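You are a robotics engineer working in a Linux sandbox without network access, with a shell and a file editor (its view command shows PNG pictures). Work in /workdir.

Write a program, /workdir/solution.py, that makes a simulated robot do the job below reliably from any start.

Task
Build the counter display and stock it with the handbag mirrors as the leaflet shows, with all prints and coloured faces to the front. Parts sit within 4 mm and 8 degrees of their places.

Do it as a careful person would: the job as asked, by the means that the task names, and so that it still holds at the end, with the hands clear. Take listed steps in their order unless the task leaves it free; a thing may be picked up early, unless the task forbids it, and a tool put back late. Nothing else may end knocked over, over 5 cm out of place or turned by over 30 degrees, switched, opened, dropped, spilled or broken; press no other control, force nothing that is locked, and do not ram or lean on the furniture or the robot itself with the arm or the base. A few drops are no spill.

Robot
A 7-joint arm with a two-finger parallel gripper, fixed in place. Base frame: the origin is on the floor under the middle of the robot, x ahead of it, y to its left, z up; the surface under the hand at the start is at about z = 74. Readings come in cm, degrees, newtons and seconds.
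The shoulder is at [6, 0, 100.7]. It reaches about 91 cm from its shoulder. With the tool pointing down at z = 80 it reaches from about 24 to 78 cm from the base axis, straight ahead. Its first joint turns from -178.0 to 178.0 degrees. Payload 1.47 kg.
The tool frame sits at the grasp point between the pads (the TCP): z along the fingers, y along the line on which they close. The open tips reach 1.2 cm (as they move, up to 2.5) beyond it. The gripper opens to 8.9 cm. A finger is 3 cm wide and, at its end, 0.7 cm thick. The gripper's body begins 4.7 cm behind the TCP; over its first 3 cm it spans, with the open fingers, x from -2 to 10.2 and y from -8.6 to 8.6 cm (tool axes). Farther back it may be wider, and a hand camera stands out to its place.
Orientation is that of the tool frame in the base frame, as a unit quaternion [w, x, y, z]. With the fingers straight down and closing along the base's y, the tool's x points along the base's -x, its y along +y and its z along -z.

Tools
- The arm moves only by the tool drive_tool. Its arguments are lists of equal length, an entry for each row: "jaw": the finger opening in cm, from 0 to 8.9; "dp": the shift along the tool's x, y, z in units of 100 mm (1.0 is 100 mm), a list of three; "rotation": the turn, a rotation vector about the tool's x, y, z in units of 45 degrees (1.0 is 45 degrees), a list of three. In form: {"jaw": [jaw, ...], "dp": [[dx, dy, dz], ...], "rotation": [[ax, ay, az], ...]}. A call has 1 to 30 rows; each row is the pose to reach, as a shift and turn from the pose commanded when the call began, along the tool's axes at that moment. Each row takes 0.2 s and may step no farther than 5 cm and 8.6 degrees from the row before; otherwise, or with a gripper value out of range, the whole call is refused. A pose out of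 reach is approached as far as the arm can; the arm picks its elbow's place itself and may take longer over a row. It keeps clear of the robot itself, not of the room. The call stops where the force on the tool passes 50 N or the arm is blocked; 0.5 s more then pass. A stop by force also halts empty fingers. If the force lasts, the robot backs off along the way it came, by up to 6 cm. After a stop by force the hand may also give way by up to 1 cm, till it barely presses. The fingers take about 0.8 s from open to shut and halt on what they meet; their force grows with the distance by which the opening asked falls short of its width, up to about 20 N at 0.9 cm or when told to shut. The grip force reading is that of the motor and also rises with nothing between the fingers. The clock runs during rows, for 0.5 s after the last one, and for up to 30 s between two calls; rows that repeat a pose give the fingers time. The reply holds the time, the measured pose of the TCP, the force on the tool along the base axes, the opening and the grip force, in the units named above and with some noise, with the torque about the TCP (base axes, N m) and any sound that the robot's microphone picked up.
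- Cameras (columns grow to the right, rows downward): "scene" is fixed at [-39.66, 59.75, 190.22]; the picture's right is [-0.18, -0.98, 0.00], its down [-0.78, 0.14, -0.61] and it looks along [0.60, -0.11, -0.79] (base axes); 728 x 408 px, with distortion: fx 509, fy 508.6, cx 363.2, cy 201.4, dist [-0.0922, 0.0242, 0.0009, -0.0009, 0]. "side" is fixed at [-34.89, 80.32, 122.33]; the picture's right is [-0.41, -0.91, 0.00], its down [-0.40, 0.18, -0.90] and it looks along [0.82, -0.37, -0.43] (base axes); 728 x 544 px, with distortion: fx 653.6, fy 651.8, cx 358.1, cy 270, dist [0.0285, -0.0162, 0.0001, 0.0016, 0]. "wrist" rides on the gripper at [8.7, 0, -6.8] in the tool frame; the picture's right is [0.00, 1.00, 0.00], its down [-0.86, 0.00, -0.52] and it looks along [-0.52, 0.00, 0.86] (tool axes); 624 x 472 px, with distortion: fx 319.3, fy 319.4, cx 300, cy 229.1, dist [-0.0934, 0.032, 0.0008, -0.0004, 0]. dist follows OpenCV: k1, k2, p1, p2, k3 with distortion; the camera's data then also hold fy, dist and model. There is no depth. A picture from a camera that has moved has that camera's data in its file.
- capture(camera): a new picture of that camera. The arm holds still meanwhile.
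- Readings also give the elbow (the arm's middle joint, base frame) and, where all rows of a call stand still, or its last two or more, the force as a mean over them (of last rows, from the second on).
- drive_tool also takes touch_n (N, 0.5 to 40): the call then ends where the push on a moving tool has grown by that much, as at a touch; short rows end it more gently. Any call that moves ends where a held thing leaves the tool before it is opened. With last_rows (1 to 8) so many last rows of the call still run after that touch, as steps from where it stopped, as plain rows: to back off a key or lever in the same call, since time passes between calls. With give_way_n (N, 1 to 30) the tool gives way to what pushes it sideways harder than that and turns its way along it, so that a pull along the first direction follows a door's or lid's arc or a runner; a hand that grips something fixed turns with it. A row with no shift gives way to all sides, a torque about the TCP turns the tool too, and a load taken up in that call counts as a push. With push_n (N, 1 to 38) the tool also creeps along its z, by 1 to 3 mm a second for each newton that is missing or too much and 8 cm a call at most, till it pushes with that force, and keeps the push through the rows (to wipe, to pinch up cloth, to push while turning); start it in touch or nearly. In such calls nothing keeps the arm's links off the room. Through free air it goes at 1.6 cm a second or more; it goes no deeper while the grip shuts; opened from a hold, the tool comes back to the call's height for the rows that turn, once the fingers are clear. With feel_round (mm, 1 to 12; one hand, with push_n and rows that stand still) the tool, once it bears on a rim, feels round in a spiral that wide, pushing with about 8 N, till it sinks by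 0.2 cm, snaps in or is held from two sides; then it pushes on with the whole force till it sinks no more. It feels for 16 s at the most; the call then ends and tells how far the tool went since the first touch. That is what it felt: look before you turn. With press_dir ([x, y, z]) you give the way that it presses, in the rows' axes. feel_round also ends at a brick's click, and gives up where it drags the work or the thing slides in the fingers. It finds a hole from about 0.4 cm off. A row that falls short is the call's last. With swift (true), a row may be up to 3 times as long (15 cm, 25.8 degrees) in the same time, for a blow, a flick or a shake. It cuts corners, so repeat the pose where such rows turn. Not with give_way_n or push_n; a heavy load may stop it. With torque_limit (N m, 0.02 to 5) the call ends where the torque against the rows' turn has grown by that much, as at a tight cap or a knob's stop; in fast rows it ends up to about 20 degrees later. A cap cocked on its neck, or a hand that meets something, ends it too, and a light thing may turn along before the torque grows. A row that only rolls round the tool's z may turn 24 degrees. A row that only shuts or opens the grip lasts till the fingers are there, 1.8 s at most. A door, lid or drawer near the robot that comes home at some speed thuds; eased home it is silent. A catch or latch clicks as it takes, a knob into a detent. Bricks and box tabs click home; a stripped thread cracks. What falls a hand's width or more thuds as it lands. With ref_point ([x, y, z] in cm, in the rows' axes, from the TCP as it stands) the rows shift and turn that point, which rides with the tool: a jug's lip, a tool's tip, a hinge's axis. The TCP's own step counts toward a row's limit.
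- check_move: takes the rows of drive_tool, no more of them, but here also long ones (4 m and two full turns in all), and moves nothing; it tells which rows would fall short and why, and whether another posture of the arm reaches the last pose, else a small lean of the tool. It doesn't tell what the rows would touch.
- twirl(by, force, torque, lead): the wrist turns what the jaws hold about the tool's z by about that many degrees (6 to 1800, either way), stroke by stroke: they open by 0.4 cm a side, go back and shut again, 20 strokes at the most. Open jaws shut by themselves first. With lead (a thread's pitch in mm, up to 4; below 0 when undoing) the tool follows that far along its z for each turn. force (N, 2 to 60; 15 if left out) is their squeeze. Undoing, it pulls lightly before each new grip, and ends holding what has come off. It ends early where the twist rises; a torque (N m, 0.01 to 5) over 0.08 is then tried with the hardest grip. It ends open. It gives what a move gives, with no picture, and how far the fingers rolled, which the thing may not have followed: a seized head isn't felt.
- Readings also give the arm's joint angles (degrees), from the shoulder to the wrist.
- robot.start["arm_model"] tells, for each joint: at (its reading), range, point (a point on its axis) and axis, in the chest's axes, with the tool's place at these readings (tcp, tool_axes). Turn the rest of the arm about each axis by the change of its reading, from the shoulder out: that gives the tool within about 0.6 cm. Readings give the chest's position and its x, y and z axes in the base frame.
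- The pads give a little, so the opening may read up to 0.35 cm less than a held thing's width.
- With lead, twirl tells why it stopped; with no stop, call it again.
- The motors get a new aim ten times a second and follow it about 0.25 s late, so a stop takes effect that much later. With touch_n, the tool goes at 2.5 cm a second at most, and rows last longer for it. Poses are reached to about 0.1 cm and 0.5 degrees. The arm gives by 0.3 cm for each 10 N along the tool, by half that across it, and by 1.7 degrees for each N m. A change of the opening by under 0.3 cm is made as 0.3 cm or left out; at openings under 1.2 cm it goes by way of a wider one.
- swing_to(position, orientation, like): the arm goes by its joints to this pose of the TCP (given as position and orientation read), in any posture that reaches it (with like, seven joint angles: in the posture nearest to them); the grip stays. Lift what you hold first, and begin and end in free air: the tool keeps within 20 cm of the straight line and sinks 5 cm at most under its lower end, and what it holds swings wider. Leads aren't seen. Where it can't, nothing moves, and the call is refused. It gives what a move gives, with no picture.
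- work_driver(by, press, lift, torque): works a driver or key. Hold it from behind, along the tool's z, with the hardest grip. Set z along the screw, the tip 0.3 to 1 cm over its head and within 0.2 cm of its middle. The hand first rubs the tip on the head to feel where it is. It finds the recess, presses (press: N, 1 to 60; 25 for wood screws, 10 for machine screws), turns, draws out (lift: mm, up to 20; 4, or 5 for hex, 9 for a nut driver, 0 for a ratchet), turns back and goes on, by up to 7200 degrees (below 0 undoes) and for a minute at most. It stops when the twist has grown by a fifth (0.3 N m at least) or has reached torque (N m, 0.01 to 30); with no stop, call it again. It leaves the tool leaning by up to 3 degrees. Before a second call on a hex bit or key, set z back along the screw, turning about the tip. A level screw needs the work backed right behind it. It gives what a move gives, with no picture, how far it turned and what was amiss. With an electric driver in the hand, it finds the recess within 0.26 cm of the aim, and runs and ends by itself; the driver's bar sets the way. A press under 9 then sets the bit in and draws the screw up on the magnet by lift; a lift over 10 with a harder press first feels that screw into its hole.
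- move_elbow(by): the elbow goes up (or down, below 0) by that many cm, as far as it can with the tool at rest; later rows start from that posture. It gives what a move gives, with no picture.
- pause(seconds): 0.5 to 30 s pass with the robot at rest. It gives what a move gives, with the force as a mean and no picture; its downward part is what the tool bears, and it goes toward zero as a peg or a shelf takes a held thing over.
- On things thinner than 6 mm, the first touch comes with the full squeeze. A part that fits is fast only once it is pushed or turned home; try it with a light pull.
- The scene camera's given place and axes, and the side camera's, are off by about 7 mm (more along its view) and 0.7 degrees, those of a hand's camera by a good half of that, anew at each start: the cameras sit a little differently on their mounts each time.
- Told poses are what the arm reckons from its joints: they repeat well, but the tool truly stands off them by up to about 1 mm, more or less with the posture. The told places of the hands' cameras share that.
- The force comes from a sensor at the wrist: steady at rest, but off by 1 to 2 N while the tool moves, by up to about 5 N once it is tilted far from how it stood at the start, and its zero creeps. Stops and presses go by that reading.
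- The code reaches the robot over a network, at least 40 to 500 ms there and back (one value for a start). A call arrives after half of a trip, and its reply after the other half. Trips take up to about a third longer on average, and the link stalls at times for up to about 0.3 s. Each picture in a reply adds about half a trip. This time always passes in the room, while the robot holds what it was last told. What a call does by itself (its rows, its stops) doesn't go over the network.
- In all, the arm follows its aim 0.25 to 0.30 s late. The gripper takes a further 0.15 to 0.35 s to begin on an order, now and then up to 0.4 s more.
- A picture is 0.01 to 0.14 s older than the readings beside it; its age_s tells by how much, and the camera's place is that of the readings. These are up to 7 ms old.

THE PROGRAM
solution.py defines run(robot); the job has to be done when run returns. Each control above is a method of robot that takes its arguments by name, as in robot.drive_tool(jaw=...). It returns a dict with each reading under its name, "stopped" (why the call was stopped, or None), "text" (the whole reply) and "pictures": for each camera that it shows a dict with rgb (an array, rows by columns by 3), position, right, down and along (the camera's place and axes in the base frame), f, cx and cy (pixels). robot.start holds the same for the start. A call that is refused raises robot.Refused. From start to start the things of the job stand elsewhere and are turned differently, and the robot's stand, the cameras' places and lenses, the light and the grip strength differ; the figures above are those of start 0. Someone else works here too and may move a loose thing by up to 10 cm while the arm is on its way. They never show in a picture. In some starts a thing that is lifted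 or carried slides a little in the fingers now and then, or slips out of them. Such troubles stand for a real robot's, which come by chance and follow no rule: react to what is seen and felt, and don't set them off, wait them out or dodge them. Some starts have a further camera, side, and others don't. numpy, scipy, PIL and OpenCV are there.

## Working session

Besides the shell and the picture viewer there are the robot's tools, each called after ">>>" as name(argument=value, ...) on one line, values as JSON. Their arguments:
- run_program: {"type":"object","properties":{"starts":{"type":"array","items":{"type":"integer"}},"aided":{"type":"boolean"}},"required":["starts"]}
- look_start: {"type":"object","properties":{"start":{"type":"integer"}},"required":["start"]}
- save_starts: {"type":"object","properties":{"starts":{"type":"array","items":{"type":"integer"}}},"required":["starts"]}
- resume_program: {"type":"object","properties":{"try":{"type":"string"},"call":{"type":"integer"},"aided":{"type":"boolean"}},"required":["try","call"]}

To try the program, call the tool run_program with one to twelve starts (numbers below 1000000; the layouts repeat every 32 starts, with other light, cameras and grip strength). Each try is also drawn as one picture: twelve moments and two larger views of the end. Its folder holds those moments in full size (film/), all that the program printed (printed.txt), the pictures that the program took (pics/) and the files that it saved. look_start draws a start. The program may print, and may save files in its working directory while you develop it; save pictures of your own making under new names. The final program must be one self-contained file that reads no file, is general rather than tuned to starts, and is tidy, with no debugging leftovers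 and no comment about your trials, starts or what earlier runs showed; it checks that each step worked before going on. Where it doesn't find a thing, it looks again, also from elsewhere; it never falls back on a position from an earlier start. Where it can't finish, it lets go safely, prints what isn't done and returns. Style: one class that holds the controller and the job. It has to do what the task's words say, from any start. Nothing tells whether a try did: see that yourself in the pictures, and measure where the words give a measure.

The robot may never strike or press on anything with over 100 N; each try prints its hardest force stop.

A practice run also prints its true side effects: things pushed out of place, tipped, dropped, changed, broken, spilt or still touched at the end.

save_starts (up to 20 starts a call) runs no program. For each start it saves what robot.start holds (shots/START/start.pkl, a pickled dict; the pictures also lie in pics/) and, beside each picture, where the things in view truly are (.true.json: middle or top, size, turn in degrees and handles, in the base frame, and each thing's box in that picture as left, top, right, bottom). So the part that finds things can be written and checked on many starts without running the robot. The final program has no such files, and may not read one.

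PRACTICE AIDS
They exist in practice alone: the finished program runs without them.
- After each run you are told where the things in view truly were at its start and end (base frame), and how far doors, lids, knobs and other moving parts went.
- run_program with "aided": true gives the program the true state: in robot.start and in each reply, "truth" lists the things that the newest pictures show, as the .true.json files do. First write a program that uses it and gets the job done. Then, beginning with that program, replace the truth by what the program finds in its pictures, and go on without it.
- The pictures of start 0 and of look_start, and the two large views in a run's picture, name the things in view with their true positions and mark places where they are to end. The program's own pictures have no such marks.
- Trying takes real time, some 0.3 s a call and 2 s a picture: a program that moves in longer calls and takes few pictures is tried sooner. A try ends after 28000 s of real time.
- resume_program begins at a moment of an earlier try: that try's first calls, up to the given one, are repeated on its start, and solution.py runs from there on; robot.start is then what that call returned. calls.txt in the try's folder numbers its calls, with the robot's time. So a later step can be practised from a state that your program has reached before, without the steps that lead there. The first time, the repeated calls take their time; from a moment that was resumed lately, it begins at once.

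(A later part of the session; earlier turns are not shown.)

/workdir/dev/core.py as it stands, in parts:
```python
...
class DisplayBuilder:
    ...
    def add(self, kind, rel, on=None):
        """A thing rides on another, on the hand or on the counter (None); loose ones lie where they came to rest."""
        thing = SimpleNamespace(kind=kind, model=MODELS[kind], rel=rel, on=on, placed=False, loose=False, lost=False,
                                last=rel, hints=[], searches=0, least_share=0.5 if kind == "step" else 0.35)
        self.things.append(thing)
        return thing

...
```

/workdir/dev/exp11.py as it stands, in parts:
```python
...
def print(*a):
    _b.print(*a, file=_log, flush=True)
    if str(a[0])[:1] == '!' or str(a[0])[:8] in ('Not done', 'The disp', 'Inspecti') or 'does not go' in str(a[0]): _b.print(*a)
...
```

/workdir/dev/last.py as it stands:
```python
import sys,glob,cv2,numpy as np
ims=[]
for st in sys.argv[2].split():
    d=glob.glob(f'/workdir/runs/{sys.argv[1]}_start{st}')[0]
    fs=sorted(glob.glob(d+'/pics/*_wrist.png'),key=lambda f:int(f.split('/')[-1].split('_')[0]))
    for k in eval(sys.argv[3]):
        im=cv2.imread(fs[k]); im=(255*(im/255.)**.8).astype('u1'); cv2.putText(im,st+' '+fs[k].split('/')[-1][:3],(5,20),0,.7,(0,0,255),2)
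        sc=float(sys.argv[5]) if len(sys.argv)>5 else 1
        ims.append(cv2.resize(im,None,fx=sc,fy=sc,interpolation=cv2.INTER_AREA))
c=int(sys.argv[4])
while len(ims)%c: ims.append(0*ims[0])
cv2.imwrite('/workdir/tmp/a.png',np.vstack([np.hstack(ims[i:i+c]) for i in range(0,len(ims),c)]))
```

>>> run_program(starts=[2035,2048,2093,2036,304,305,306,307,308,309,310,311])

```text
start 2035: the program ran to its end; ended at 1302 s after 637 calls; force stops 0; side effects: none; picture: runs/065_start2035/film.png
truly, at the start (base frame, cm): display base middle [43.2, 37.8, 75.0], turned -37.0 degrees; stepped side middle [32.1, 62.5, 80.4], turned -54.0 degrees; sign post middle [28.0, 66.4, 84.3], turned 126.0 degrees; stepped side middle [35.0, 58.5, 80.4], turned -54.0 degrees; sign post middle [30.0, 71.8, 84.3], turned 126.0 degrees; slotted step middle [47.9, 11.5, 74.9], turned 135.0 degrees; slotted step middle [63.0, 9.3, 74.9], turned -45.0 degrees; slotted step middle [66.0, 14.8, 74.9], turned -45.0 degrees; header sign middle [73.1, 32.5, 76.7], turned 145.0 degrees; price ticket middle [67.2, 21.9, 76.5], turned -47.0 degrees; handbag mirror middle [7.1, 57.1, 77.6], turned -58.0 degrees; handbag mirror middle [10.7, 59.4, 77.6], turned -58.0 degrees; handbag mirror middle [14.2, 61.6, 77.6], turned -58.0 degrees; handbag mirror middle [14.7, 53.0, 77.6], turned -58.0 degrees; handbag mirror middle [18.2, 55.3, 77.6], turned -58.0 degrees; handbag mirror middle [11.1, 50.8, 77.6], turned -58.0 degrees
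truly, at the end (base frame, cm): display base middle [43.2, 37.8, 75.0], turned -37.0 degrees; stepped side middle [52.1, 31.0, 80.1], turned -38.0 degrees; sign post middle [41.3, 49.3, 84.4], turned -67.0 degrees; stepped side middle [34.3, 44.7, 80.1], turned -37.0 degrees; sign post middle [54.8, 39.0, 84.4], turned 142.0 degrees; slotted step middle [40.7, 34.6, 79.0], turned -37.0 degrees; slotted step middle [43.3, 37.9, 82.0], turned -37.0 degrees; slotted step middle [45.8, 41.2, 85.0], turned -37.0 degrees; header sign middle [48.1, 44.1, 93.9], turned -37.0 degrees; price ticket middle [38.2, 31.3, 76.8], turned -37.0 degrees; handbag mirror middle [35.5, 38.6, 81.7], turned -37.0 degrees; handbag mirror middle [40.7, 34.6, 81.7], turned -37.0 degrees; handbag mirror middle [46.1, 30.5, 81.7], turned -37.0 degrees; handbag mirror middle [38.0, 41.9, 84.7], turned -38.0 degrees; handbag mirror middle [43.3, 37.9, 84.7], turned -37.0 degrees; handbag mirror middle [48.7, 33.8, 84.7], turned -37.0 degrees
Yellow mirror of the bottom row: the yellow slipped out of the fingers.
The display is built and stocked.

start 2048: the program ran to its end; ended at 1422 s after 654 calls; force stops 0; side effects: none; picture: runs/065_start2048/film.png
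truly, at the start (base frame, cm): display base middle [44.2, 38.5, 75.0], turned 113.0 degrees; stepped side middle [27.4, 66.3, 80.4], turned -57.0 degrees; sign post middle [23.5, 70.3, 84.3], turned 123.0 degrees; stepped side middle [30.1, 62.1, 80.4], turned -57.0 degrees; sign post middle [25.8, 75.6, 84.3], turned 123.0 degrees; slotted step middle [57.4, 1.3, 74.9], turned 149.0 degrees; slotted step middle [59.6, 10.8, 74.9], turned -47.0 degrees; slotted step middle [65.3, 16.7, 74.9], turned -45.0 degrees; header sign middle [73.3, 25.8, 77.2], turned -51.0 degrees; price ticket middle [69.6, 22.9, 76.5], turned -51.0 degrees; handbag mirror middle [5.8, 56.4, 77.6], turned -42.0 degrees; handbag mirror middle [8.6, 59.5, 77.6], turned -42.0 degrees; handbag mirror middle [11.4, 62.7, 77.6], turned -42.0 degrees; handbag mirror middle [14.1, 54.5, 77.6], turned -42.0 degrees; handbag mirror middle [17.0, 57.6, 77.6], turned -42.0 degrees; handbag mirror middle [11.3, 51.4, 77.6], turned -42.0 degrees
truly, at the end (base frame, cm): display base middle [44.2, 38.5, 75.0], turned 113.0 degrees; stepped side middle [39.9, 48.9, 80.1], turned 113.0 degrees; sign post middle [40.1, 27.6, 84.4], turned 83.0 degrees; stepped side middle [48.6, 28.2, 80.1], turned 113.0 degrees; sign post middle [33.6, 43.2, 84.4], turned -158.0 degrees; slotted step middle [40.4, 36.9, 85.0], turned -67.0 degrees; slotted step middle [44.3, 38.5, 82.0], turned -67.0 degrees; slotted step middle [48.1, 40.3, 79.0], turned 113.0 degrees; header sign middle [36.9, 35.5, 93.9], turned 113.0 degrees; price ticket middle [51.8, 41.7, 76.8], turned 113.0 degrees; handbag mirror middle [41.6, 44.7, 84.7], turned 113.0 degrees; handbag mirror middle [46.9, 32.4, 84.7], turned 113.0 degrees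; handbag mirror middle [44.3, 38.5, 84.7], turned 113.0 degrees; handbag mirror middle [37.8, 43.1, 87.7], turned 114.0 degrees; handbag mirror middle [43.1, 30.8, 87.7], turned 113.0 degrees; handbag mirror middle [40.4, 37.0, 87.7], turned 113.0 degrees
Bottom step: the step slipped out of the fingers.
Top step: the step slipped out of the fingers.
Top step: the step slipped out of the fingers.
The display is built and stocked.

start 2093: the program ran to its end; ended at 1121 s after 566 calls; force stops 0; side effects: none; picture: runs/065_start2093/film.png
truly, at the start (base frame, cm): display base middle [52.8, -11.0, 75.0], turned -6.0 degrees; stepped side middle [61.4, 14.9, 80.4], turned -94.0 degrees; sign post middle [60.8, 20.4, 84.3], turned 86.0 degrees; stepped side middle [61.0, 9.9, 80.4], turned -94.0 degrees; sign post middle [65.8, 23.3, 84.3], turned 86.0 degrees; slotted step middle [31.1, -36.5, 74.9], turned 94.0 degrees; slotted step middle [38.3, -48.7, 74.9], turned -86.0 degrees; slotted step middle [46.1, -39.6, 74.9], turned -86.0 degrees; header sign middle [67.8, -41.2, 76.7], turned -106.0 degrees; price ticket middle [54.5, -44.2, 76.5], turned -86.0 degrees; handbag mirror middle [31.2, 23.4, 77.6], turned -84.0 degrees; handbag mirror middle [35.3, 23.8, 77.6], turned -84.0 degrees; handbag mirror middle [39.5, 24.3, 77.6], turned -84.0 degrees; handbag mirror middle [36.2, 16.4, 77.6], turned -84.0 degrees; handbag mirror middle [40.3, 16.8, 77.6], turned -84.0 degrees; handbag mirror middle [32.0, 15.9, 77.6], turned -84.0 degrees
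truly, at the end (base frame, cm): display base middle [52.8, -11.0, 75.0], turned -6.0 degrees; stepped side middle [64.0, -12.2, 80.1], turned -6.0 degrees; sign post middle [45.2, -2.2, 84.4], turned -96.0 degrees; stepped side middle [41.7, -9.9, 80.1], turned -6.0 degrees; sign post middle [62.1, -4.0, 84.4], turned 2.0 degrees; slotted step middle [52.9, -11.1, 82.0], turned 174.0 degrees; slotted step middle [52.4, -15.3, 79.0], turned 174.0 degrees; slotted step middle [53.3, -6.9, 85.0], turned -6.0 degrees; header sign middle [53.7, -3.2, 93.9], turned -6.0 degrees; price ticket middle [52.0, -19.2, 76.8], turned -6.0 degrees; handbag mirror middle [53.2, -7.0, 87.7], turned -6.0 degrees; handbag mirror middle [59.9, -7.6, 87.7], turned -6.0 degrees; handbag mirror middle [46.6, -6.3, 87.7], turned -6.0 degrees; handbag mirror middle [46.2, -10.3, 84.7], turned -6.0 degrees; handbag mirror middle [52.8, -11.1, 84.7], turned -6.0 degrees; handbag mirror middle [59.5, -11.7, 84.7], turned -6.0 degrees
Bottom step: the step is not where it was.
The display is built and stocked.

start 2036: the program ran to its end; ended at 928 s after 544 calls; force stops 0; side effects: none; picture: runs/065_start2036/film.png
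truly, at the start (base frame, cm): display base middle [43.2, -1.0, 75.0], turned 88.0 degrees; stepped side middle [59.0, 32.3, 80.4], turned -102.0 degrees; sign post middle [59.1, 37.9, 84.3], turned 78.0 degrees; stepped side middle [58.0, 27.4, 80.4], turned -102.0 degrees; sign post middle [64.5, 40.1, 84.3], turned 78.0 degrees; slotted step middle [31.6, -29.3, 74.9], turned -91.0 degrees; slotted step middle [37.7, -32.5, 74.9], turned -89.0 degrees; slotted step middle [46.9, -31.4, 74.9], turned -87.0 degrees; header sign middle [66.6, -28.8, 76.7], turned 101.0 degrees; price ticket middle [58.2, -32.4, 76.5], turned -84.0 degrees; handbag mirror middle [33.0, 36.5, 77.6], turned -78.0 degrees; handbag mirror middle [37.2, 37.4, 77.6], turned -78.0 degrees; handbag mirror middle [41.3, 38.2, 77.6], turned -78.0 degrees; handbag mirror middle [38.7, 30.1, 77.6], turned -78.0 degrees; handbag mirror middle [42.8, 30.9, 77.6], turned -78.0 degrees; handbag mirror middle [34.6, 29.2, 77.6], turned -78.0 degrees
truly, at the end (base frame, cm): display base middle [43.2, -1.0, 75.0], turned 88.0 degrees; stepped side middle [43.7, 10.1, 80.1], turned 88.0 degrees; sign post middle [35.0, -9.2, 84.4], turned -2.0 degrees; stepped side middle [42.9, -12.2, 80.1], turned 88.0 degrees; sign post middle [35.6, 7.7, 84.4], turned 58.0 degrees; slotted step middle [39.2, -0.9, 85.0], turned -92.0 degrees; slotted step middle [47.6, -1.2, 79.0], turned -92.0 degrees; slotted step middle [43.4, -1.1, 82.0], turned -92.0 degrees; header sign middle [35.4, -0.8, 93.9], turned 88.0 degrees; price ticket middle [51.5, -1.4, 76.8], turned 88.0 degrees; handbag mirror middle [39.2, -1.0, 87.7], turned 88.0 degrees; handbag mirror middle [39.4, 5.8, 87.7], turned 88.0 degrees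; handbag mirror middle [39.0, -7.7, 87.7], turned 88.0 degrees; handbag mirror middle [43.1, -7.8, 84.7], turned 88.0 degrees; handbag mirror middle [43.4, -1.1, 84.7], turned 88.0 degrees; handbag mirror middle [43.7, 5.6, 84.7], turned 88.0 degrees
The display is built and stocked.

start 304: the program ran to its end; ended at 918 s after 518 calls; force stops 0; side effects: none; picture: runs/065_start304/film.png
truly, at the start (base frame, cm): display base middle [41.1, 2.3, 75.0], turned 0.0 degrees; stepped side middle [54.5, 28.3, 80.4], turned -71.0 degrees; sign post middle [51.8, 33.2, 84.3], turned 109.0 degrees; stepped side middle [56.1, 23.6, 80.4], turned -71.0 degrees; sign post middle [55.3, 37.8, 84.3], turned 109.0 degrees; slotted step middle [25.9, -29.7, 74.9], turned -94.0 degrees; slotted step middle [33.9, -28.3, 74.9], turned -96.0 degrees; slotted step middle [41.7, -24.0, 74.9], turned -86.0 degrees; header sign middle [60.9, -16.8, 76.7], turned -88.0 degrees; price ticket middle [49.1, -30.7, 76.5], turned -89.0 degrees; handbag mirror middle [27.7, 37.7, 77.6], turned -98.0 degrees; handbag mirror middle [31.8, 37.1, 77.6], turned -98.0 degrees; handbag mirror middle [36.0, 36.5, 77.6], turned -98.0 degrees; handbag mirror middle [30.7, 29.7, 77.6], turned -98.0 degrees; handbag mirror middle [34.9, 29.1, 77.6], turned -98.0 degrees; handbag mirror middle [26.6, 30.3, 77.6], turned -98.0 degrees
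truly, at the end (base frame, cm): display base middle [41.1, 2.3, 75.0], turned 0.0 degrees; stepped side middle [52.3, 2.3, 80.1], turned 0.0 degrees; sign post middle [49.7, 10.3, 84.4], turned 149.0 degrees; stepped side middle [30.0, 2.4, 80.1], turned 0.0 degrees; sign post middle [32.7, 10.3, 84.4], turned 159.0 degrees; slotted step middle [41.2, 6.6, 85.0], turned 180.0 degrees; slotted step middle [41.2, -1.8, 79.0], turned 0.0 degrees; slotted step middle [41.2, 2.4, 82.0], turned 0.0 degrees; header sign middle [41.2, 10.4, 93.9], turned 0.0 degrees; price ticket middle [41.2, -5.9, 76.8], turned 0.0 degrees; handbag mirror middle [41.3, 6.6, 87.7], turned 0.0 degrees; handbag mirror middle [48.0, 6.6, 87.7], turned 0.0 degrees; handbag mirror middle [34.6, 6.6, 87.7], turned -1.0 degrees; handbag mirror middle [34.6, 2.5, 84.7], turned 0.0 degrees; handbag mirror middle [47.9, -1.8, 81.7], turned 0.0 degrees; handbag mirror middle [48.0, 2.4, 84.7], turned 0.0 degrees
The display is built and stocked.

start 305: the program ran to its end; ended at 2031 s after 1145 calls; force stops 0; side effects: none; picture: runs/065_start305/film.png
truly, at the start (base frame, cm): display base middle [53.5, 34.0, 75.0], turned -137.0 degrees; stepped side middle [39.3, 52.2, 80.4], turned -59.0 degrees; sign post middle [35.6, 56.4, 84.3], turned 121.0 degrees; stepped side middle [41.9, 47.9, 80.4], turned -59.0 degrees; sign post middle [38.1, 61.6, 84.3], turned 121.0 degrees; slotted step middle [54.8, -2.4, 74.9], turned 137.0 degrees; slotted step middle [62.0, -0.6, 74.9], turned -48.0 degrees; slotted step middle [70.2, 3.4, 74.9], turned -47.0 degrees; header sign middle [74.4, 24.1, 76.7], turned -36.0 degrees; price ticket middle [73.2, 11.0, 76.5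], turned -43.0 degrees; handbag mirror middle [11.1, 43.0, 77.6], turned -52.0 degrees; handbag mirror middle [14.4, 45.6, 77.6], turned -52.0 degrees; handbag mirror middle [17.7, 48.2, 77.6], turned -52.0 degrees; handbag mirror middle [19.1, 39.7, 77.6], turned -52.0 degrees; handbag mirror middle [22.4, 42.3, 77.6], turned -52.0 degrees; handbag mirror middle [15.8, 37.1, 77.6], turned -52.0 degrees
truly, at the end (base frame, cm): display base middle [53.5, 34.0, 75.0], turned -137.0 degrees; stepped side middle [45.3, 26.4, 80.1], turned -137.0 degrees; sign post middle [65.2, 34.0, 84.4], turned 163.0 degrees; stepped side middle [61.8, 41.7, 80.1], turned -137.0 degrees; sign post middle [52.7, 22.3, 84.4], turned -137.0 degrees; slotted step middle [50.8, 37.1, 79.0], turned 43.0 degrees; slotted step middle [56.4, 31.0, 85.0], turned -137.0 degrees; slotted step middle [53.5, 34.1, 82.0], turned 43.0 degrees; header sign middle [58.9, 28.2, 93.9], turned -137.0 degrees; price ticket middle [48.0, 40.0, 76.8], turned -137.0 degrees; handbag mirror middle [48.6, 29.7, 84.7], turned -137.0 degrees; handbag mirror middle [51.4, 26.5, 87.7], turned -137.0 degrees; handbag mirror middle [61.3, 35.7, 87.7], turned -137.0 degrees; handbag mirror middle [58.5, 38.7, 84.7], turned -137.0 degrees; handbag mirror middle [53.5, 34.2, 84.7], turned -137.0 degrees; handbag mirror middle [56.3, 31.1, 87.7], turned -137.0 degrees
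Top step: the fingers met something beside the step.
Top step: the step does not go in.
Top step: the step does not go in.
Top step: the step does not go in.
Top step: the step does not go in.
Top step: the step does not go in.
Top step: the step is not where it was.
The display is built and stocked.

start 306: the program ran to its end; ended at 894 s after 531 calls; force stops 0; side effects: none; picture: runs/065_start306/film.png
truly, at the start (base frame, cm): display base middle [47.8, 35.5, 75.0], turned -43.0 degrees; stepped side middle [30.8, 60.6, 80.4], turned -26.0 degrees; sign post middle [25.4, 62.1, 84.3], turned 154.0 degrees; stepped side middle [35.3, 58.4, 80.4], turned -26.0 degrees; sign post middle [24.6, 67.8, 84.3], turned 154.0 degrees; slotted step middle [41.4, 11.7, 74.9], turned -52.0 degrees; slotted step middle [58.8, 4.4, 74.9], turned -42.0 degrees; slotted step middle [66.9, 10.7, 74.9], turned -38.0 degrees; header sign middle [75.2, 25.1, 77.2], turned -50.0 degrees; price ticket middle [71.6, 22.1, 76.5], turned -50.0 degrees; handbag mirror middle [8.0, 48.5, 77.6], turned -57.0 degrees; handbag mirror middle [11.5, 50.8, 77.6], turned -57.0 degrees; handbag mirror middle [15.0, 53.1, 77.6], turned -57.0 degrees; handbag mirror middle [15.6, 44.5, 77.6], turned -57.0 degrees; handbag mirror middle [19.1, 46.9, 77.6], turned -57.0 degrees; handbag mirror middle [12.1, 42.2, 77.6], turned -57.0 degrees
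truly, at the end (base frame, cm): display base middle [47.8, 35.5, 75.0], turned -43.0 degrees; stepped side middle [39.6, 43.2, 80.1], turned -44.0 degrees; sign post middle [47.0, 47.2, 84.4], turned 136.0 degrees; stepped side middle [55.9, 27.9, 80.1], turned -44.0 degrees; sign post middle [59.4, 35.5, 84.4], turned 166.0 degrees; slotted step middle [50.7, 38.6, 85.0], turned 137.0 degrees; slotted step middle [44.9, 32.6, 79.0], turned -43.0 degrees; slotted step middle [47.8, 35.6, 82.0], turned 137.0 degrees; header sign middle [53.3, 41.4, 93.9], turned -43.0 degrees; price ticket middle [42.1, 29.6, 76.8], turned -43.0 degrees; handbag mirror middle [40.0, 37.2, 81.7], turned -43.0 degrees; handbag mirror middle [44.9, 32.5, 81.7], turned -43.0 degrees; handbag mirror middle [49.8, 28.0, 81.7], turned -43.0 degrees; handbag mirror middle [42.9, 40.3, 84.7], turned -43.0 degrees; handbag mirror middle [47.8, 35.6, 84.7], turned -43.0 degrees; handbag mirror middle [52.6, 31.0, 84.7], turned -43.0 degrees
The display is built and stocked.

start 307: the program ran to its end; ended at 1095 s after 603 calls; force stops 0; side effects: none; picture: runs/065_start307/film.png
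truly, at the start (base frame, cm): display base middle [43.2, 37.8, 75.0], turned -37.0 degrees; stepped side middle [32.1, 62.5, 80.4], turned -54.0 degrees; sign post middle [28.0, 66.4, 84.3], turned 126.0 degrees; stepped side middle [35.0, 58.5, 80.4], turned -54.0 degrees; sign post middle [30.0, 71.8, 84.3], turned 126.0 degrees; slotted step middle [47.9, 11.5, 74.9], turned 135.0 degrees; slotted step middle [63.0, 9.3, 74.9], turned -45.0 degrees; slotted step middle [66.0, 14.8, 74.9], turned -45.0 degrees; header sign middle [73.1, 32.5, 76.7], turned 145.0 degrees; price ticket middle [67.2, 21.9, 76.5], turned -47.0 degrees; handbag mirror middle [7.1, 57.1, 77.6], turned -58.0 degrees; handbag mirror middle [10.7, 59.4, 77.6], turned -58.0 degrees; handbag mirror middle [14.2, 61.6, 77.6], turned -58.0 degrees; handbag mirror middle [14.7, 53.0, 77.6], turned -58.0 degrees; handbag mirror middle [18.2, 55.3, 77.6], turned -58.0 degrees; handbag mirror middle [11.1, 50.8, 77.6], turned -58.0 degrees
truly, at the end (base frame, cm): display base middle [43.2, 37.8, 75.0], turned -37.0 degrees; stepped side middle [52.0, 31.0, 80.1], turned -38.0 degrees; sign post middle [41.3, 49.3, 84.4], turned -38.0 degrees; stepped side middle [34.3, 44.6, 80.1], turned -38.0 degrees; sign post middle [54.8, 39.0, 84.4], turned 149.0 degrees; slotted step middle [40.5, 34.5, 79.0], turned 142.0 degrees; slotted step middle [43.1, 37.8, 82.0], turned -38.0 degrees; slotted step middle [45.6, 41.1, 85.0], turned -38.0 degrees; header sign middle [48.0, 44.1, 93.9], turned -37.0 degrees; price ticket middle [38.1, 31.3, 76.8], turned -37.0 degrees; handbag mirror middle [45.6, 41.1, 87.7], turned -37.0 degrees; handbag mirror middle [51.0, 37.0, 87.7], turned -38.0 degrees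; handbag mirror middle [40.3, 45.2, 87.7], turned -38.0 degrees; handbag mirror middle [37.9, 41.9, 84.7], turned -38.0 degrees; handbag mirror middle [43.1, 37.8, 84.7], turned -38.0 degrees; handbag mirror middle [48.4, 33.7, 84.7], turned -38.0 degrees
Yellow mirror of the top row: the yellow slipped out of the fingers.
Pink mirror of the bottom row: the pink slipped out of the fingers.
The display is built and stocked.

start 308: the program ran to its end; ended at 1086 s after 616 calls; force stops 0; side effects: none; picture: runs/065_start308/film.png
truly, at the start (base frame, cm): display base middle [43.2, -1.0, 75.0], turned 88.0 degrees; stepped side middle [59.0, 32.3, 80.4], turned -102.0 degrees; sign post middle [59.1, 37.9, 84.3], turned 78.0 degrees; stepped side middle [58.0, 27.4, 80.4], turned -102.0 degrees; sign post middle [64.5, 40.1, 84.3], turned 78.0 degrees; slotted step middle [31.6, -29.3, 74.9], turned -91.0 degrees; slotted step middle [37.7, -32.5, 74.9], turned -89.0 degrees; slotted step middle [46.9, -31.4, 74.9], turned -87.0 degrees; header sign middle [66.6, -28.8, 76.7], turned 101.0 degrees; price ticket middle [58.2, -32.4, 76.5], turned -84.0 degrees; handbag mirror middle [33.0, 36.5, 77.6], turned -78.0 degrees; handbag mirror middle [37.2, 37.4, 77.6], turned -78.0 degrees; handbag mirror middle [41.3, 38.2, 77.6], turned -78.0 degrees; handbag mirror middle [38.7, 30.1, 77.6], turned -78.0 degrees; handbag mirror middle [42.8, 30.9, 77.6], turned -78.0 degrees; handbag mirror middle [34.6, 29.2, 77.6], turned -78.0 degrees
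truly, at the end (base frame, cm): display base middle [43.2, -1.0, 75.0], turned 88.0 degrees; stepped side middle [43.7, 10.2, 80.1], turned 88.0 degrees; sign post middle [34.9, -9.2, 84.4], turned 148.0 degrees; stepped side middle [42.9, -12.3, 80.1], turned 88.0 degrees; sign post middle [35.5, 7.8, 84.4], turned 58.0 degrees; slotted step middle [39.1, -0.9, 85.0], turned -92.0 degrees; slotted step middle [47.5, -1.2, 79.0], turned 88.0 degrees; slotted step middle [43.4, -1.1, 82.0], turned -92.0 degrees; header sign middle [35.3, -0.7, 93.9], turned 88.0 degrees; price ticket middle [51.5, -1.4, 76.8], turned 88.0 degrees; handbag mirror middle [39.1, -0.9, 87.7], turned 88.0 degrees; handbag mirror middle [39.3, 5.8, 87.7], turned 87.0 degrees; handbag mirror middle [38.9, -7.6, 87.7], turned 88.0 degrees; handbag mirror middle [43.1, -7.8, 84.7], turned 88.0 degrees; handbag mirror middle [43.4, -1.0, 84.7], turned 88.0 degrees; handbag mirror middle [43.6, 5.7, 84.7], turned 88.0 degrees
Bottom step: the step is not where it was.
Blue mirror of the middle row: the blue slipped out of the fingers.
The display is built and stocked.

start 309: the program ran to its end; ended at 884 s after 521 calls; force stops 0; side effects: none; picture: runs/065_start309/film.png
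truly, at the start (base frame, cm): display base middle [49.8, 0.7, 75.0], turned -29.0 degrees; stepped side middle [54.0, 31.8, 80.4], turned -76.0 degrees; sign post middle [51.6, 36.9, 84.3], turned 104.0 degrees; stepped side middle [55.2, 27.0, 80.4], turned -76.0 degrees; sign post middle [55.5, 41.2, 84.3], turned 104.0 degrees; slotted step middle [28.9, -0.1, 74.9], turned 93.0 degrees; slotted step middle [31.1, -30.0, 74.9], turned -87.0 degrees; slotted step middle [40.9, -33.2, 74.9], turned -95.0 degrees; header sign middle [65.2, -26.2, 76.7], turned -83.0 degrees; price ticket middle [50.4, -33.9, 76.5], turned -78.0 degrees; handbag mirror middle [30.8, 39.0, 77.6], turned -100.0 degrees; handbag mirror middle [35.0, 38.2, 77.6], turned -100.0 degrees; handbag mirror middle [39.1, 37.5, 77.6], turned -100.0 degrees; handbag mirror middle [33.7, 30.8, 77.6], turned -100.0 degrees; handbag mirror middle [37.8, 30.1, 77.6], turned -100.0 degrees; handbag mirror middle [29.5, 31.6, 77.6], turned -100.0 degrees
truly, at the end (base frame, cm): display base middle [49.8, 0.7, 75.0], turned -29.0 degrees; stepped side middle [59.6, -4.6, 80.1], turned -29.0 degrees; sign post middle [46.1, 11.8, 84.4], turned -118.0 degrees; stepped side middle [39.9, 6.1, 80.1], turned -29.0 degrees; sign post middle [61.1, 3.6, 84.4], turned 152.0 degrees; slotted step middle [51.8, 4.4, 85.0], turned 152.0 degrees; slotted step middle [49.9, 0.7, 82.0], turned -29.0 degrees; slotted step middle [47.7, -2.9, 79.0], turned 152.0 degrees; header sign middle [53.7, 7.8, 93.9], turned -28.0 degrees; price ticket middle [45.9, -6.5, 76.8], turned -29.0 degrees; handbag mirror middle [51.9, 4.4, 87.7], turned -28.0 degrees; handbag mirror middle [57.7, 1.3, 87.7], turned -28.0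 degrees; handbag mirror middle [45.9, 7.6, 87.7], turned -28.0 degrees; handbag mirror middle [47.7, -2.8, 81.7], turned -29.0 degrees; handbag mirror middle [53.6, -6.1, 81.7], turned -29.0 degrees; handbag mirror middle [55.8, -2.4, 84.7], turned -28.0 degrees
The display is built and stocked.

start 310: the program ran to its end; ended at 893 s after 527 calls; force stops 0; side effects: none; picture: runs/065_start310/film.png
truly, at the start (base frame, cm): display base middle [50.6, 11.5, 75.0], turned -6.0 degrees; stepped side middle [60.3, 34.3, 80.4], turned -87.0 degrees; sign post middle [59.0, 39.8, 84.3], turned 93.0 degrees; stepped side middle [60.5, 29.3, 80.4], turned -87.0 degrees; sign post middle [63.7, 43.2, 84.3], turned 93.0 degrees; slotted step middle [33.6, -25.9, 74.9], turned -87.0 degrees; slotted step middle [41.4, -25.2, 74.9], turned -95.0 degrees; slotted step middle [54.2, -4.0, 74.9], turned -177.0 degrees; header sign middle [65.8, -19.0, 76.7], turned 87.0 degrees; price ticket middle [54.0, -24.6, 76.5], turned -82.0 degrees; handbag mirror middle [33.7, 44.7, 77.6], turned -86.0 degrees; handbag mirror middle [37.9, 45.0, 77.6], turned -86.0 degrees; handbag mirror middle [42.1, 45.3, 77.6], turned -86.0 degrees; handbag mirror middle [38.5, 37.5, 77.6], turned -86.0 degrees; handbag mirror middle [42.7, 37.8, 77.6], turned -86.0 degrees; handbag mirror middle [34.3, 37.2, 77.6], turned -86.0 degrees
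truly, at the end (base frame, cm): display base middle [50.6, 11.5, 75.0], turned -6.0 degrees; stepped side middle [61.7, 10.4, 80.1], turned -6.0 degrees; sign post middle [42.9, 20.4, 84.5], turned -96.0 degrees; stepped side middle [39.4, 12.7, 80.1], turned -6.0 degrees; sign post middle [59.9, 18.6, 84.5], turned -6.0 degrees; slotted step middle [50.6, 11.5, 82.0], turned -6.0 degrees; slotted step middle [50.2, 7.4, 79.0], turned 174.0 degrees; slotted step middle [51.1, 15.7, 85.0], turned 174.0 degrees; header sign middle [51.4, 19.4, 93.9], turned -6.0 degrees; price ticket middle [49.8, 3.4, 76.8], turned -6.0 degrees; handbag mirror middle [51.2, 15.6, 87.7], turned -6.0 degrees; handbag mirror middle [57.8, 14.9, 87.7], turned -6.0 degrees; handbag mirror middle [44.5, 16.3, 87.7], turned -6.0 degrees; handbag mirror middle [44.0, 12.1, 84.7], turned -5.0 degrees; handbag mirror middle [56.9, 6.6, 81.7], turned -6.0 degrees; handbag mirror middle [43.6, 8.0, 81.7], turned -6.0 degrees
The display is built and stocked.

start 311: the program ran to its end; ended at 987 s after 565 calls; force stops 0; side effects: none; picture: runs/065_start311/film.png
truly, at the start (base frame, cm): display base middle [45.7, 5.3, 75.0], turned -10.0 degrees; stepped side middle [58.0, 32.6, 80.4], turned -97.0 degrees; sign post middle [57.6, 38.2, 84.3], turned 83.0 degrees; stepped side middle [57.4, 27.7, 80.4], turned -97.0 degrees; sign post middle [62.7, 40.8, 84.3], turned 83.0 degrees; slotted step middle [25.6, -17.2, 74.9], turned 93.0 degrees; slotted step middle [34.2, -28.5, 74.9], turned -90.0 degrees; slotted step middle [40.7, -26.1, 74.9], turned -89.0 degrees; header sign middle [61.6, -25.2, 76.7], turned 102.0 degrees; price ticket middle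 [49.3, -20.5, 76.5], turned -94.0 degrees; handbag mirror middle [27.8, 42.4, 77.6], turned -87.0 degrees; handbag mirror middle [32.0, 42.7, 77.6], turned -87.0 degrees; handbag mirror middle [36.2, 42.9, 77.6], turned -87.0 degrees; handbag mirror middle [32.4, 35.2, 77.6], turned -87.0 degrees; handbag mirror middle [36.6, 35.5, 77.6], turned -87.0 degrees; handbag mirror middle [28.2, 35.0, 77.6], turned -87.0 degrees
truly, at the end (base frame, cm): display base middle [45.7, 5.3, 75.0], turned -10.0 degrees; stepped side middle [56.7, 3.2, 80.1], turned -10.0 degrees; sign post middle [38.8, 14.6, 84.4], turned -100.0 degrees; stepped side middle [34.7, 7.3, 80.1], turned -10.0 degrees; sign post middle [55.5, 11.6, 84.4], turned -10.0 degrees; slotted step middle [46.5, 9.3, 85.0], turned 170.0 degrees; slotted step middle [45.7, 5.2, 82.0], turned -10.0 degrees; slotted step middle [45.0, 1.1, 79.0], turned -10.0 degrees; header sign middle [47.2, 13.0, 93.9], turned -10.0 degrees; price ticket middle [44.2, -2.8, 76.8], turned -10.0 degrees; handbag mirror middle [46.5, 9.2, 87.7], turned -10.0 degrees; handbag mirror middle [53.1, 8.1, 87.7], turned -10.0 degrees; handbag mirror middle [39.9, 10.5, 87.7], turned -11.0 degrees; handbag mirror middle [39.1, 6.3, 84.7], turned -10.0 degrees; handbag mirror middle [45.8, 5.1, 84.7], turned -11.0 degrees; handbag mirror middle [38.4, 2.3, 81.7], turned -10.0 degrees
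Top step: the step is not where it was.
The display is built and stocked.
```

```bash
cd /workdir; cat > dev/ends.py <<'E'
import numpy as np,sys
# order in each line: base, side, post, side, post, step x3, header, ticket, mirror x6 (x y z yaw)
K=['side','post','side','post','step','step','step','header','ticket']+['mirror']*6
N={'side':[(s*11.2,0,80.1) for s in(1,-1)],'post':[(s*8.5,8,84.4) for s in(1,-1)],'step':[(0,-4.2,79),(0,0,82),(0,4.2,85)],
   'header':[(0,8,93.9)],'ticket':[(0,-8.2,76.8)],'mirror':[(x,y,z) for x in(-6.7,0,6.7) for y,z in((-4.2,81.7),(0,84.7),(4.2,87.7))]}
for l in open(sys.argv[1]):
    st,*v=l.split(); v=np.array(v,float).reshape(16,4); b=v[0]; a=np.radians(b[3]); R=np.array([[np.cos(a),np.sin(a)],[-np.sin(a),np.cos(a)]])
    worst=(0,'');wa=0;used=set()
    for k,t in zip(K,v[1:]):
        p=np.r_[R@(t[:2]-b[:2]),t[2]]; d=np.linalg.norm(np.array(N[k])-p,axis=1); used.add((k,d.argmin()))
        worst=max(worst,(d.min(),k)); m={'post':None,'step':180}.get(k,360)
        if m: wa=max(wa,abs((t[3]-b[3]+m/2)%m-m/2))
    print(st,'worst %.1f mm (%s)'%(10*worst[0],worst[1]),'worst turn',wa,'distinct seats',len(used))
E
cat > tmp/e65.txt <<'E'
2035 43.2 37.8 75 -37 52.1 31.0 80.1 -38 41.3 49.3 84.4 -67 34.3 44.7 80.1 -37 54.8 39.0 84.4 142 40.7 34.6 79 -37 43.3 37.9 82 -37 45.8 41.2 85 -37 48.1 44.1 93.9 -37 38.2 31.3 76.8 -37 35.5 38.6 81.7 -37 40.7 34.6 81.7 -37 46.1 30.5 81.7 -37 38.0 41.9 84.7 -38 43.3 37.9 84.7 -37 48.7 33.8 84.7 -37
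2048 44.2 38.5 75 113 39.9 48.9 80.1 113 40.1 27.6 84.4 83 48.6 28.2 80.1 113 33.6 43.2 84.4 -158 40.4 36.9 85 -67 44.3 38.5 82 -67 48.1 40.3 79 113 36.9 35.5 93.9 113 51.8 41.7 76.8 113 41.6 44.7 84.7 113 46.9 32.4 84.7 113 44.3 38.5 84.7 113 37.8 43.1 87.7 114 43.1 30.8 87.7 113 40.4 37.0 87.7 113
2093 52.8 -11.0 75 -6 64.0 -12.2 80.1 -6 45.2 -2.2 84.4 -96 41.7 -9.9 80.1 -6 62.1 -4.0 84.4 2 52.9 -11.1 82 174 52.4 -15.3 79 174 53.3 -6.9 85 -6 53.7 -3.2 93.9 -6 52.0 -19.2 76.8 -6 53.2 -7.0 87.7 -6 59.9 -7.6 87.7 -6 46.6 -6.3 87.7 -6 46.2 -10.3 84.7 -6 52.8 -11.1 84.7 -6 59.5 -11.7 84.7 -6
2036 43.2 -1.0 75 88 43.7 10.1 80.1 88 35.0 -9.2 84.4 -2 42.9 -12.2 80.1 88 35.6 7.7 84.4 58 39.2 -0.9 85 -92 47.6 -1.2 79 -92 43.4 -1.1 82 -92 35.4 -0.8 93.9 88 51.5 -1.4 76.8 88 39.2 -1.0 87.7 88 39.4 5.8 87.7 88 39.0 -7.7 87.7 88 43.1 -7.8 84.7 88 43.4 -1.1 84.7 88 43.7 5.6 84.7 88
304 41.1 2.3 75 0 52.3 2.3 80.1 0 49.7 10.3 84.4 149 30.0 2.4 80.1 0 32.7 10.3 84.4 159 41.2 6.6 85 180 41.2 -1.8 79 0 41.2 2.4 82 0 41.2 10.4 93.9 0 41.2 -5.9 76.8 0 41.3 6.6 87.7 0 48.0 6.6 87.7 0 34.6 6.6 87.7 -1 34.6 2.5 84.7 0 47.9 -1.8 81.7 0 48.0 2.4 84.7 0
305 53.5 34.0 75 -137 45.3 26.4 80.1 -137 65.2 34.0 84.4 163 61.8 41.7 80.1 -137 52.7 22.3 84.4 -137 50.8 37.1 79 43 56.4 31.0 85 -137 53.5 34.1 82 43 58.9 28.2 93.9 -137 48.0 40.0 76.8 -137 48.6 29.7 84.7 -137 51.4 26.5 87.7 -137 61.3 35.7 87.7 -137 58.5 38.7 84.7 -137 53.5 34.2 84.7 -137 56.3 31.1 87.7 -137
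306 47.8 35.5 75 -43 39.6 43.2 80.1 -44 47.0 47.2 84.4 136 55.9 27.9 80.1 -44 59.4 35.5 84.4 166 50.7 38.6 85 137 44.9 32.6 79 -43 47.8 35.6 82 137 53.3 41.4 93.9 -43 42.1 29.6 76.8 -43 40.0 37.2 81.7 -43 44.9 32.5 81.7 -43 49.8 28.0 81.7 -43 42.9 40.3 84.7 -43 47.8 35.6 84.7 -43 52.6 31.0 84.7 -43
307 43.2 37.8 75 -37 52.0 31.0 80.1 -38 41.3 49.3 84.4 -38 34.3 44.6 80.1 -38 54.8 39.0 84.4 149 40.5 34.5 79 142 43.1 37.8 82 -38 45.6 41.1 85 -38 48.0 44.1 93.9 -37 38.1 31.3 76.8 -37 45.6 41.1 87.7 -37 51.0 37.0 87.7 -38 40.3 45.2 87.7 -38 37.9 41.9 84.7 -38 43.1 37.8 84.7 -38 48.4 33.7 84.7 -38
308 43.2 -1.0 75 88 43.7 10.2 80.1 88 34.9 -9.2 84.4 148 42.9 -12.3 80.1 88 35.5 7.8 84.4 58 39.1 -0.9 85 -92 47.5 -1.2 79 88 43.4 -1.1 82 -92 35.3 -0.7 93.9 88 51.5 -1.4 76.8 88 39.1 -0.9 87.7 88 39.3 5.8 87.7 87 38.9 -7.6 87.7 88 43.1 -7.8 84.7 88 43.4 -1.0 84.7 88 43.6 5.7 84.7 88
309 49.8 0.7 75 -29 59.6 -4.6 80.1 -29 46.1 11.8 84.4 -118 39.9 6.1 80.1 -29 61.1 3.6 84.4 152 51.8 4.4 85 152 49.9 0.7 82 -29 47.7 -2.9 79 152 53.7 7.8 93.9 -28 45.9 -6.5 76.8 -29 51.9 4.4 87.7 -28 57.7 1.3 87.7 -28 45.9 7.6 87.7 -28 47.7 -2.8 81.7 -29 53.6 -6.1 81.7 -29 55.8 -2.4 84.7 -28
310 50.6 11.5 75 -6 61.7 10.4 80.1 -6 42.9 20.4 84.5 -96 39.4 12.7 80.1 -6 59.9 18.6 84.5 -6 50.6 11.5 82 -6 50.2 7.4 79 174 51.1 15.7 85 174 51.4 19.4 93.9 -6 49.8 3.4 76.8 -6 51.2 15.6 87.7 -6 57.8 14.9 87.7 -6 44.5 16.3 87.7 -6 44.0 12.1 84.7 -5 56.9 6.6 81.7 -6 43.6 8.0 81.7 -6
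311 45.7 5.3 75 -10 56.7 3.2 80.1 -10 38.8 14.6 84.4 -100 34.7 7.3 80.1 -10 55.5 11.6 84.4 -10 46.5 9.3 85 170 45.7 5.2 82 -10 45.0 1.1 79 -10 47.2 13.0 93.9 -10 44.2 -2.8 76.8 -10 46.5 9.2 87.7 -10 53.1 8.1 87.7 -10 39.9 10.5 87.7 -11 39.1 6.3 84.7 -10 45.8 5.1 84.7 -11 38.4 2.3 81.7 -10
E
python3 dev/ends.py tmp/e65.txt; python3 dev/last.py 065 "2035 2048 2093 2036 304 305 306 307 308 309 310 311" "[-5]" 3 0.65
```

```text
2035 worst 2.2 mm (mirror) worst turn 1.0 distinct seats 15
2048 worst 1.8 mm (mirror) worst turn 1.0 distinct seats 15
2093 worst 1.8 mm (mirror) worst turn 0 distinct seats 15
2036 worst 2.8 mm (mirror) worst turn 0 distinct seats 15
304 worst 2.8 mm (mirror) worst turn 1.0 distinct seats 15
305 worst 2.7 mm (mirror) worst turn 0 distinct seats 15
306 worst 2.3 mm (mirror) worst turn 1.0 distinct seats 15
307 worst 1.8 mm (step) worst turn 1.0 distinct seats 15
308 worst 2.2 mm (step) worst turn 1.0 distinct seats 15
309 worst 2.0 mm (mirror) worst turn 1.0 distinct seats 15
310 worst 1.8 mm (mirror) worst turn 1.0 distinct seats 15
311 worst 2.5 mm (mirror) worst turn 1.0 distinct seats 15
```

View /workdir/tmp/a.png

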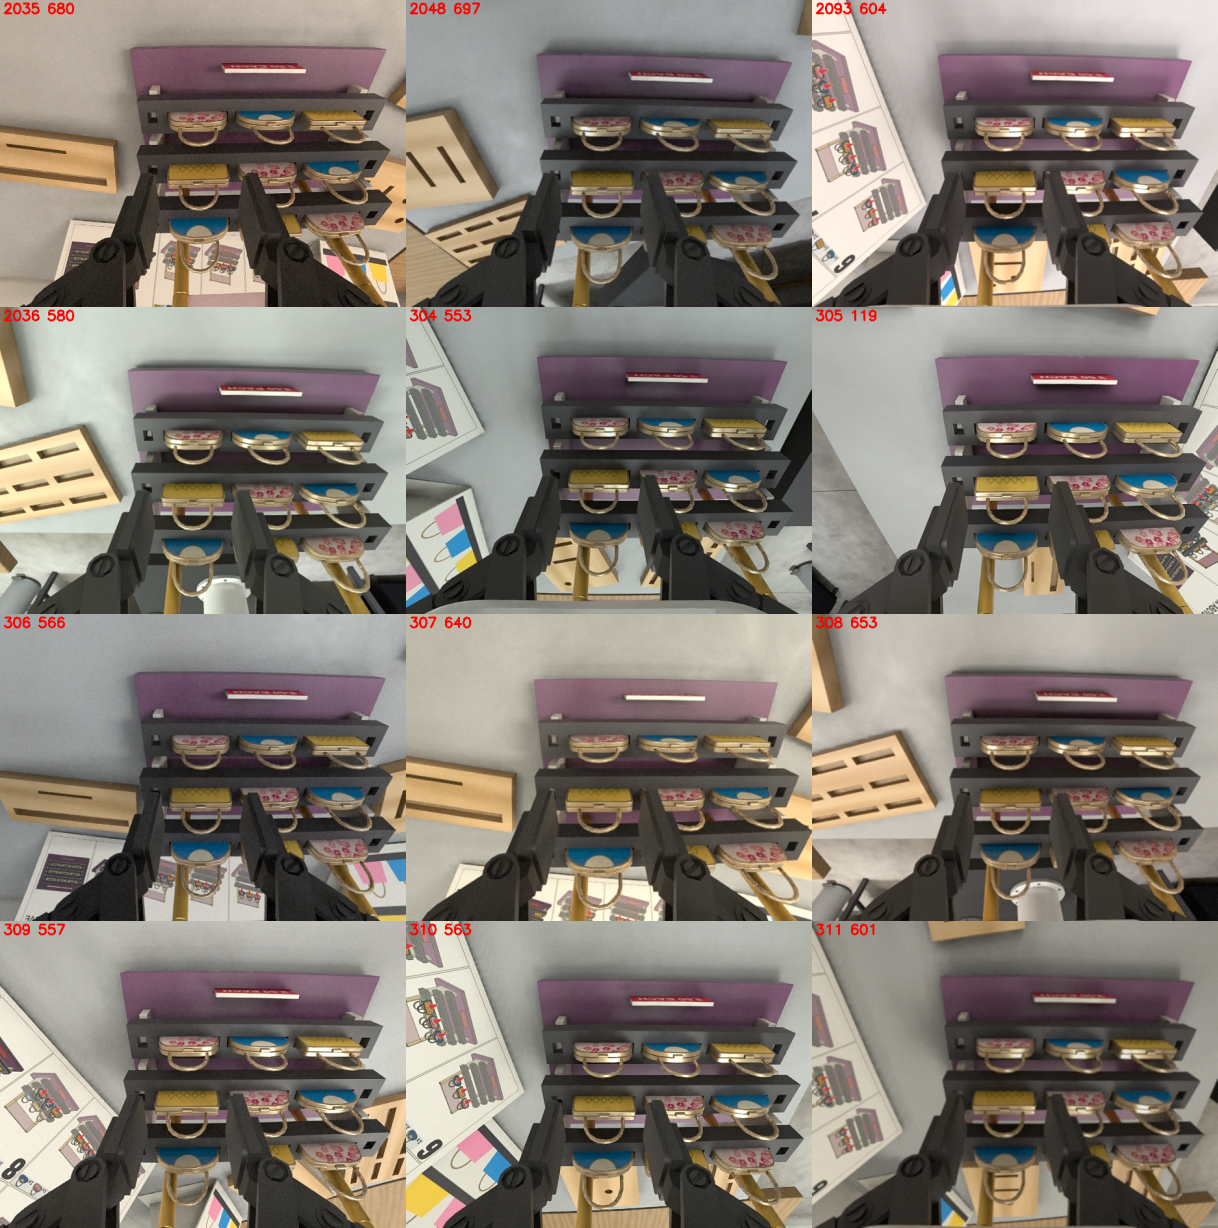

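```bash
cd /workdir; ls runs/065_start305/pics | grep wrist.png | sed 's/_wrist.png//' | sort -n | awk '{printf "%d:%s ", NR-1,$1}' | cut -c1-1500; python3 dev/last.py 065 "305" "[33,34,35,36,37,38,39,40,41,42,43,44,45,46,47,48]" 4 0.5
```

```text
0:000 1:006 2:008 3:012 4:014 5:018 6:020 7:024 8:028 9:031 10:035 11:038 12:040 13:045 14:051 15:055 16:060 17:065 18:068 19:075 20:083 21:087 22:092 23:099 24:102 25:108 26:114 27:117 28:122 29:127 30:130 31:136 32:140 33:144 34:148 35:153 36:156 37:162 38:166 39:171 40:175 41:179 42:183 43:187 44:191 45:195 46:201 47:207 48:212 49:218 50:223 51:228 52:232 53:237 54:241 55:246 56:250 57:255 58:259 59:263 60:268 61:272 62:276 63:281 64:289 65:292 66:297 67:303 68:307 69:311 70:315 71:318 72:322 73:328 74:333 75:338 76:342 77:346 78:350 79:355 80:359 81:363 82:368 83:372 84:376 85:380 86:385 87:389 88:393 89:397 90:402 91:410 92:413 93:418 94:424 95:427 96:431 97:435 98:438 99:442 100:448 101:453 102:458 103:462 104:467 105:471 106:475 107:479 108:483 109:488 110:492 111:496 112:500 113:504 114:509 115:513 116:517 117:521 118:529 119:532 120:538 121:544 122:547 123:551 124:555 125:558 126:563 127:568 128:573 129:578 130:583 131:588 132:594 133:599 134:604 135:609 136:614 137:619 138:624 139:629 140:634 141:640 142:645 143:650 144:655 145:665 146:668 147:674 148:678 149:681 150:686 151:690 152:693 153:697 154:702 155:707 156:712 157:717 158:722 159:726 160:730 161:734 162:738 163:742 164:746 165:751 166:755 167:759 168:763 169:767 170:771 171:775 172:783 173:786 174:791 175:796 176:799 177:802 178:805 179:808 180:811 181:814 182:819 183:824 184:827 185:831 186:835 187:838 188:843 189:848 190:851 191:855 192:863 193:866 194:871 195:877 196:880 197:884 198:889 199:892 200:897 20
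```

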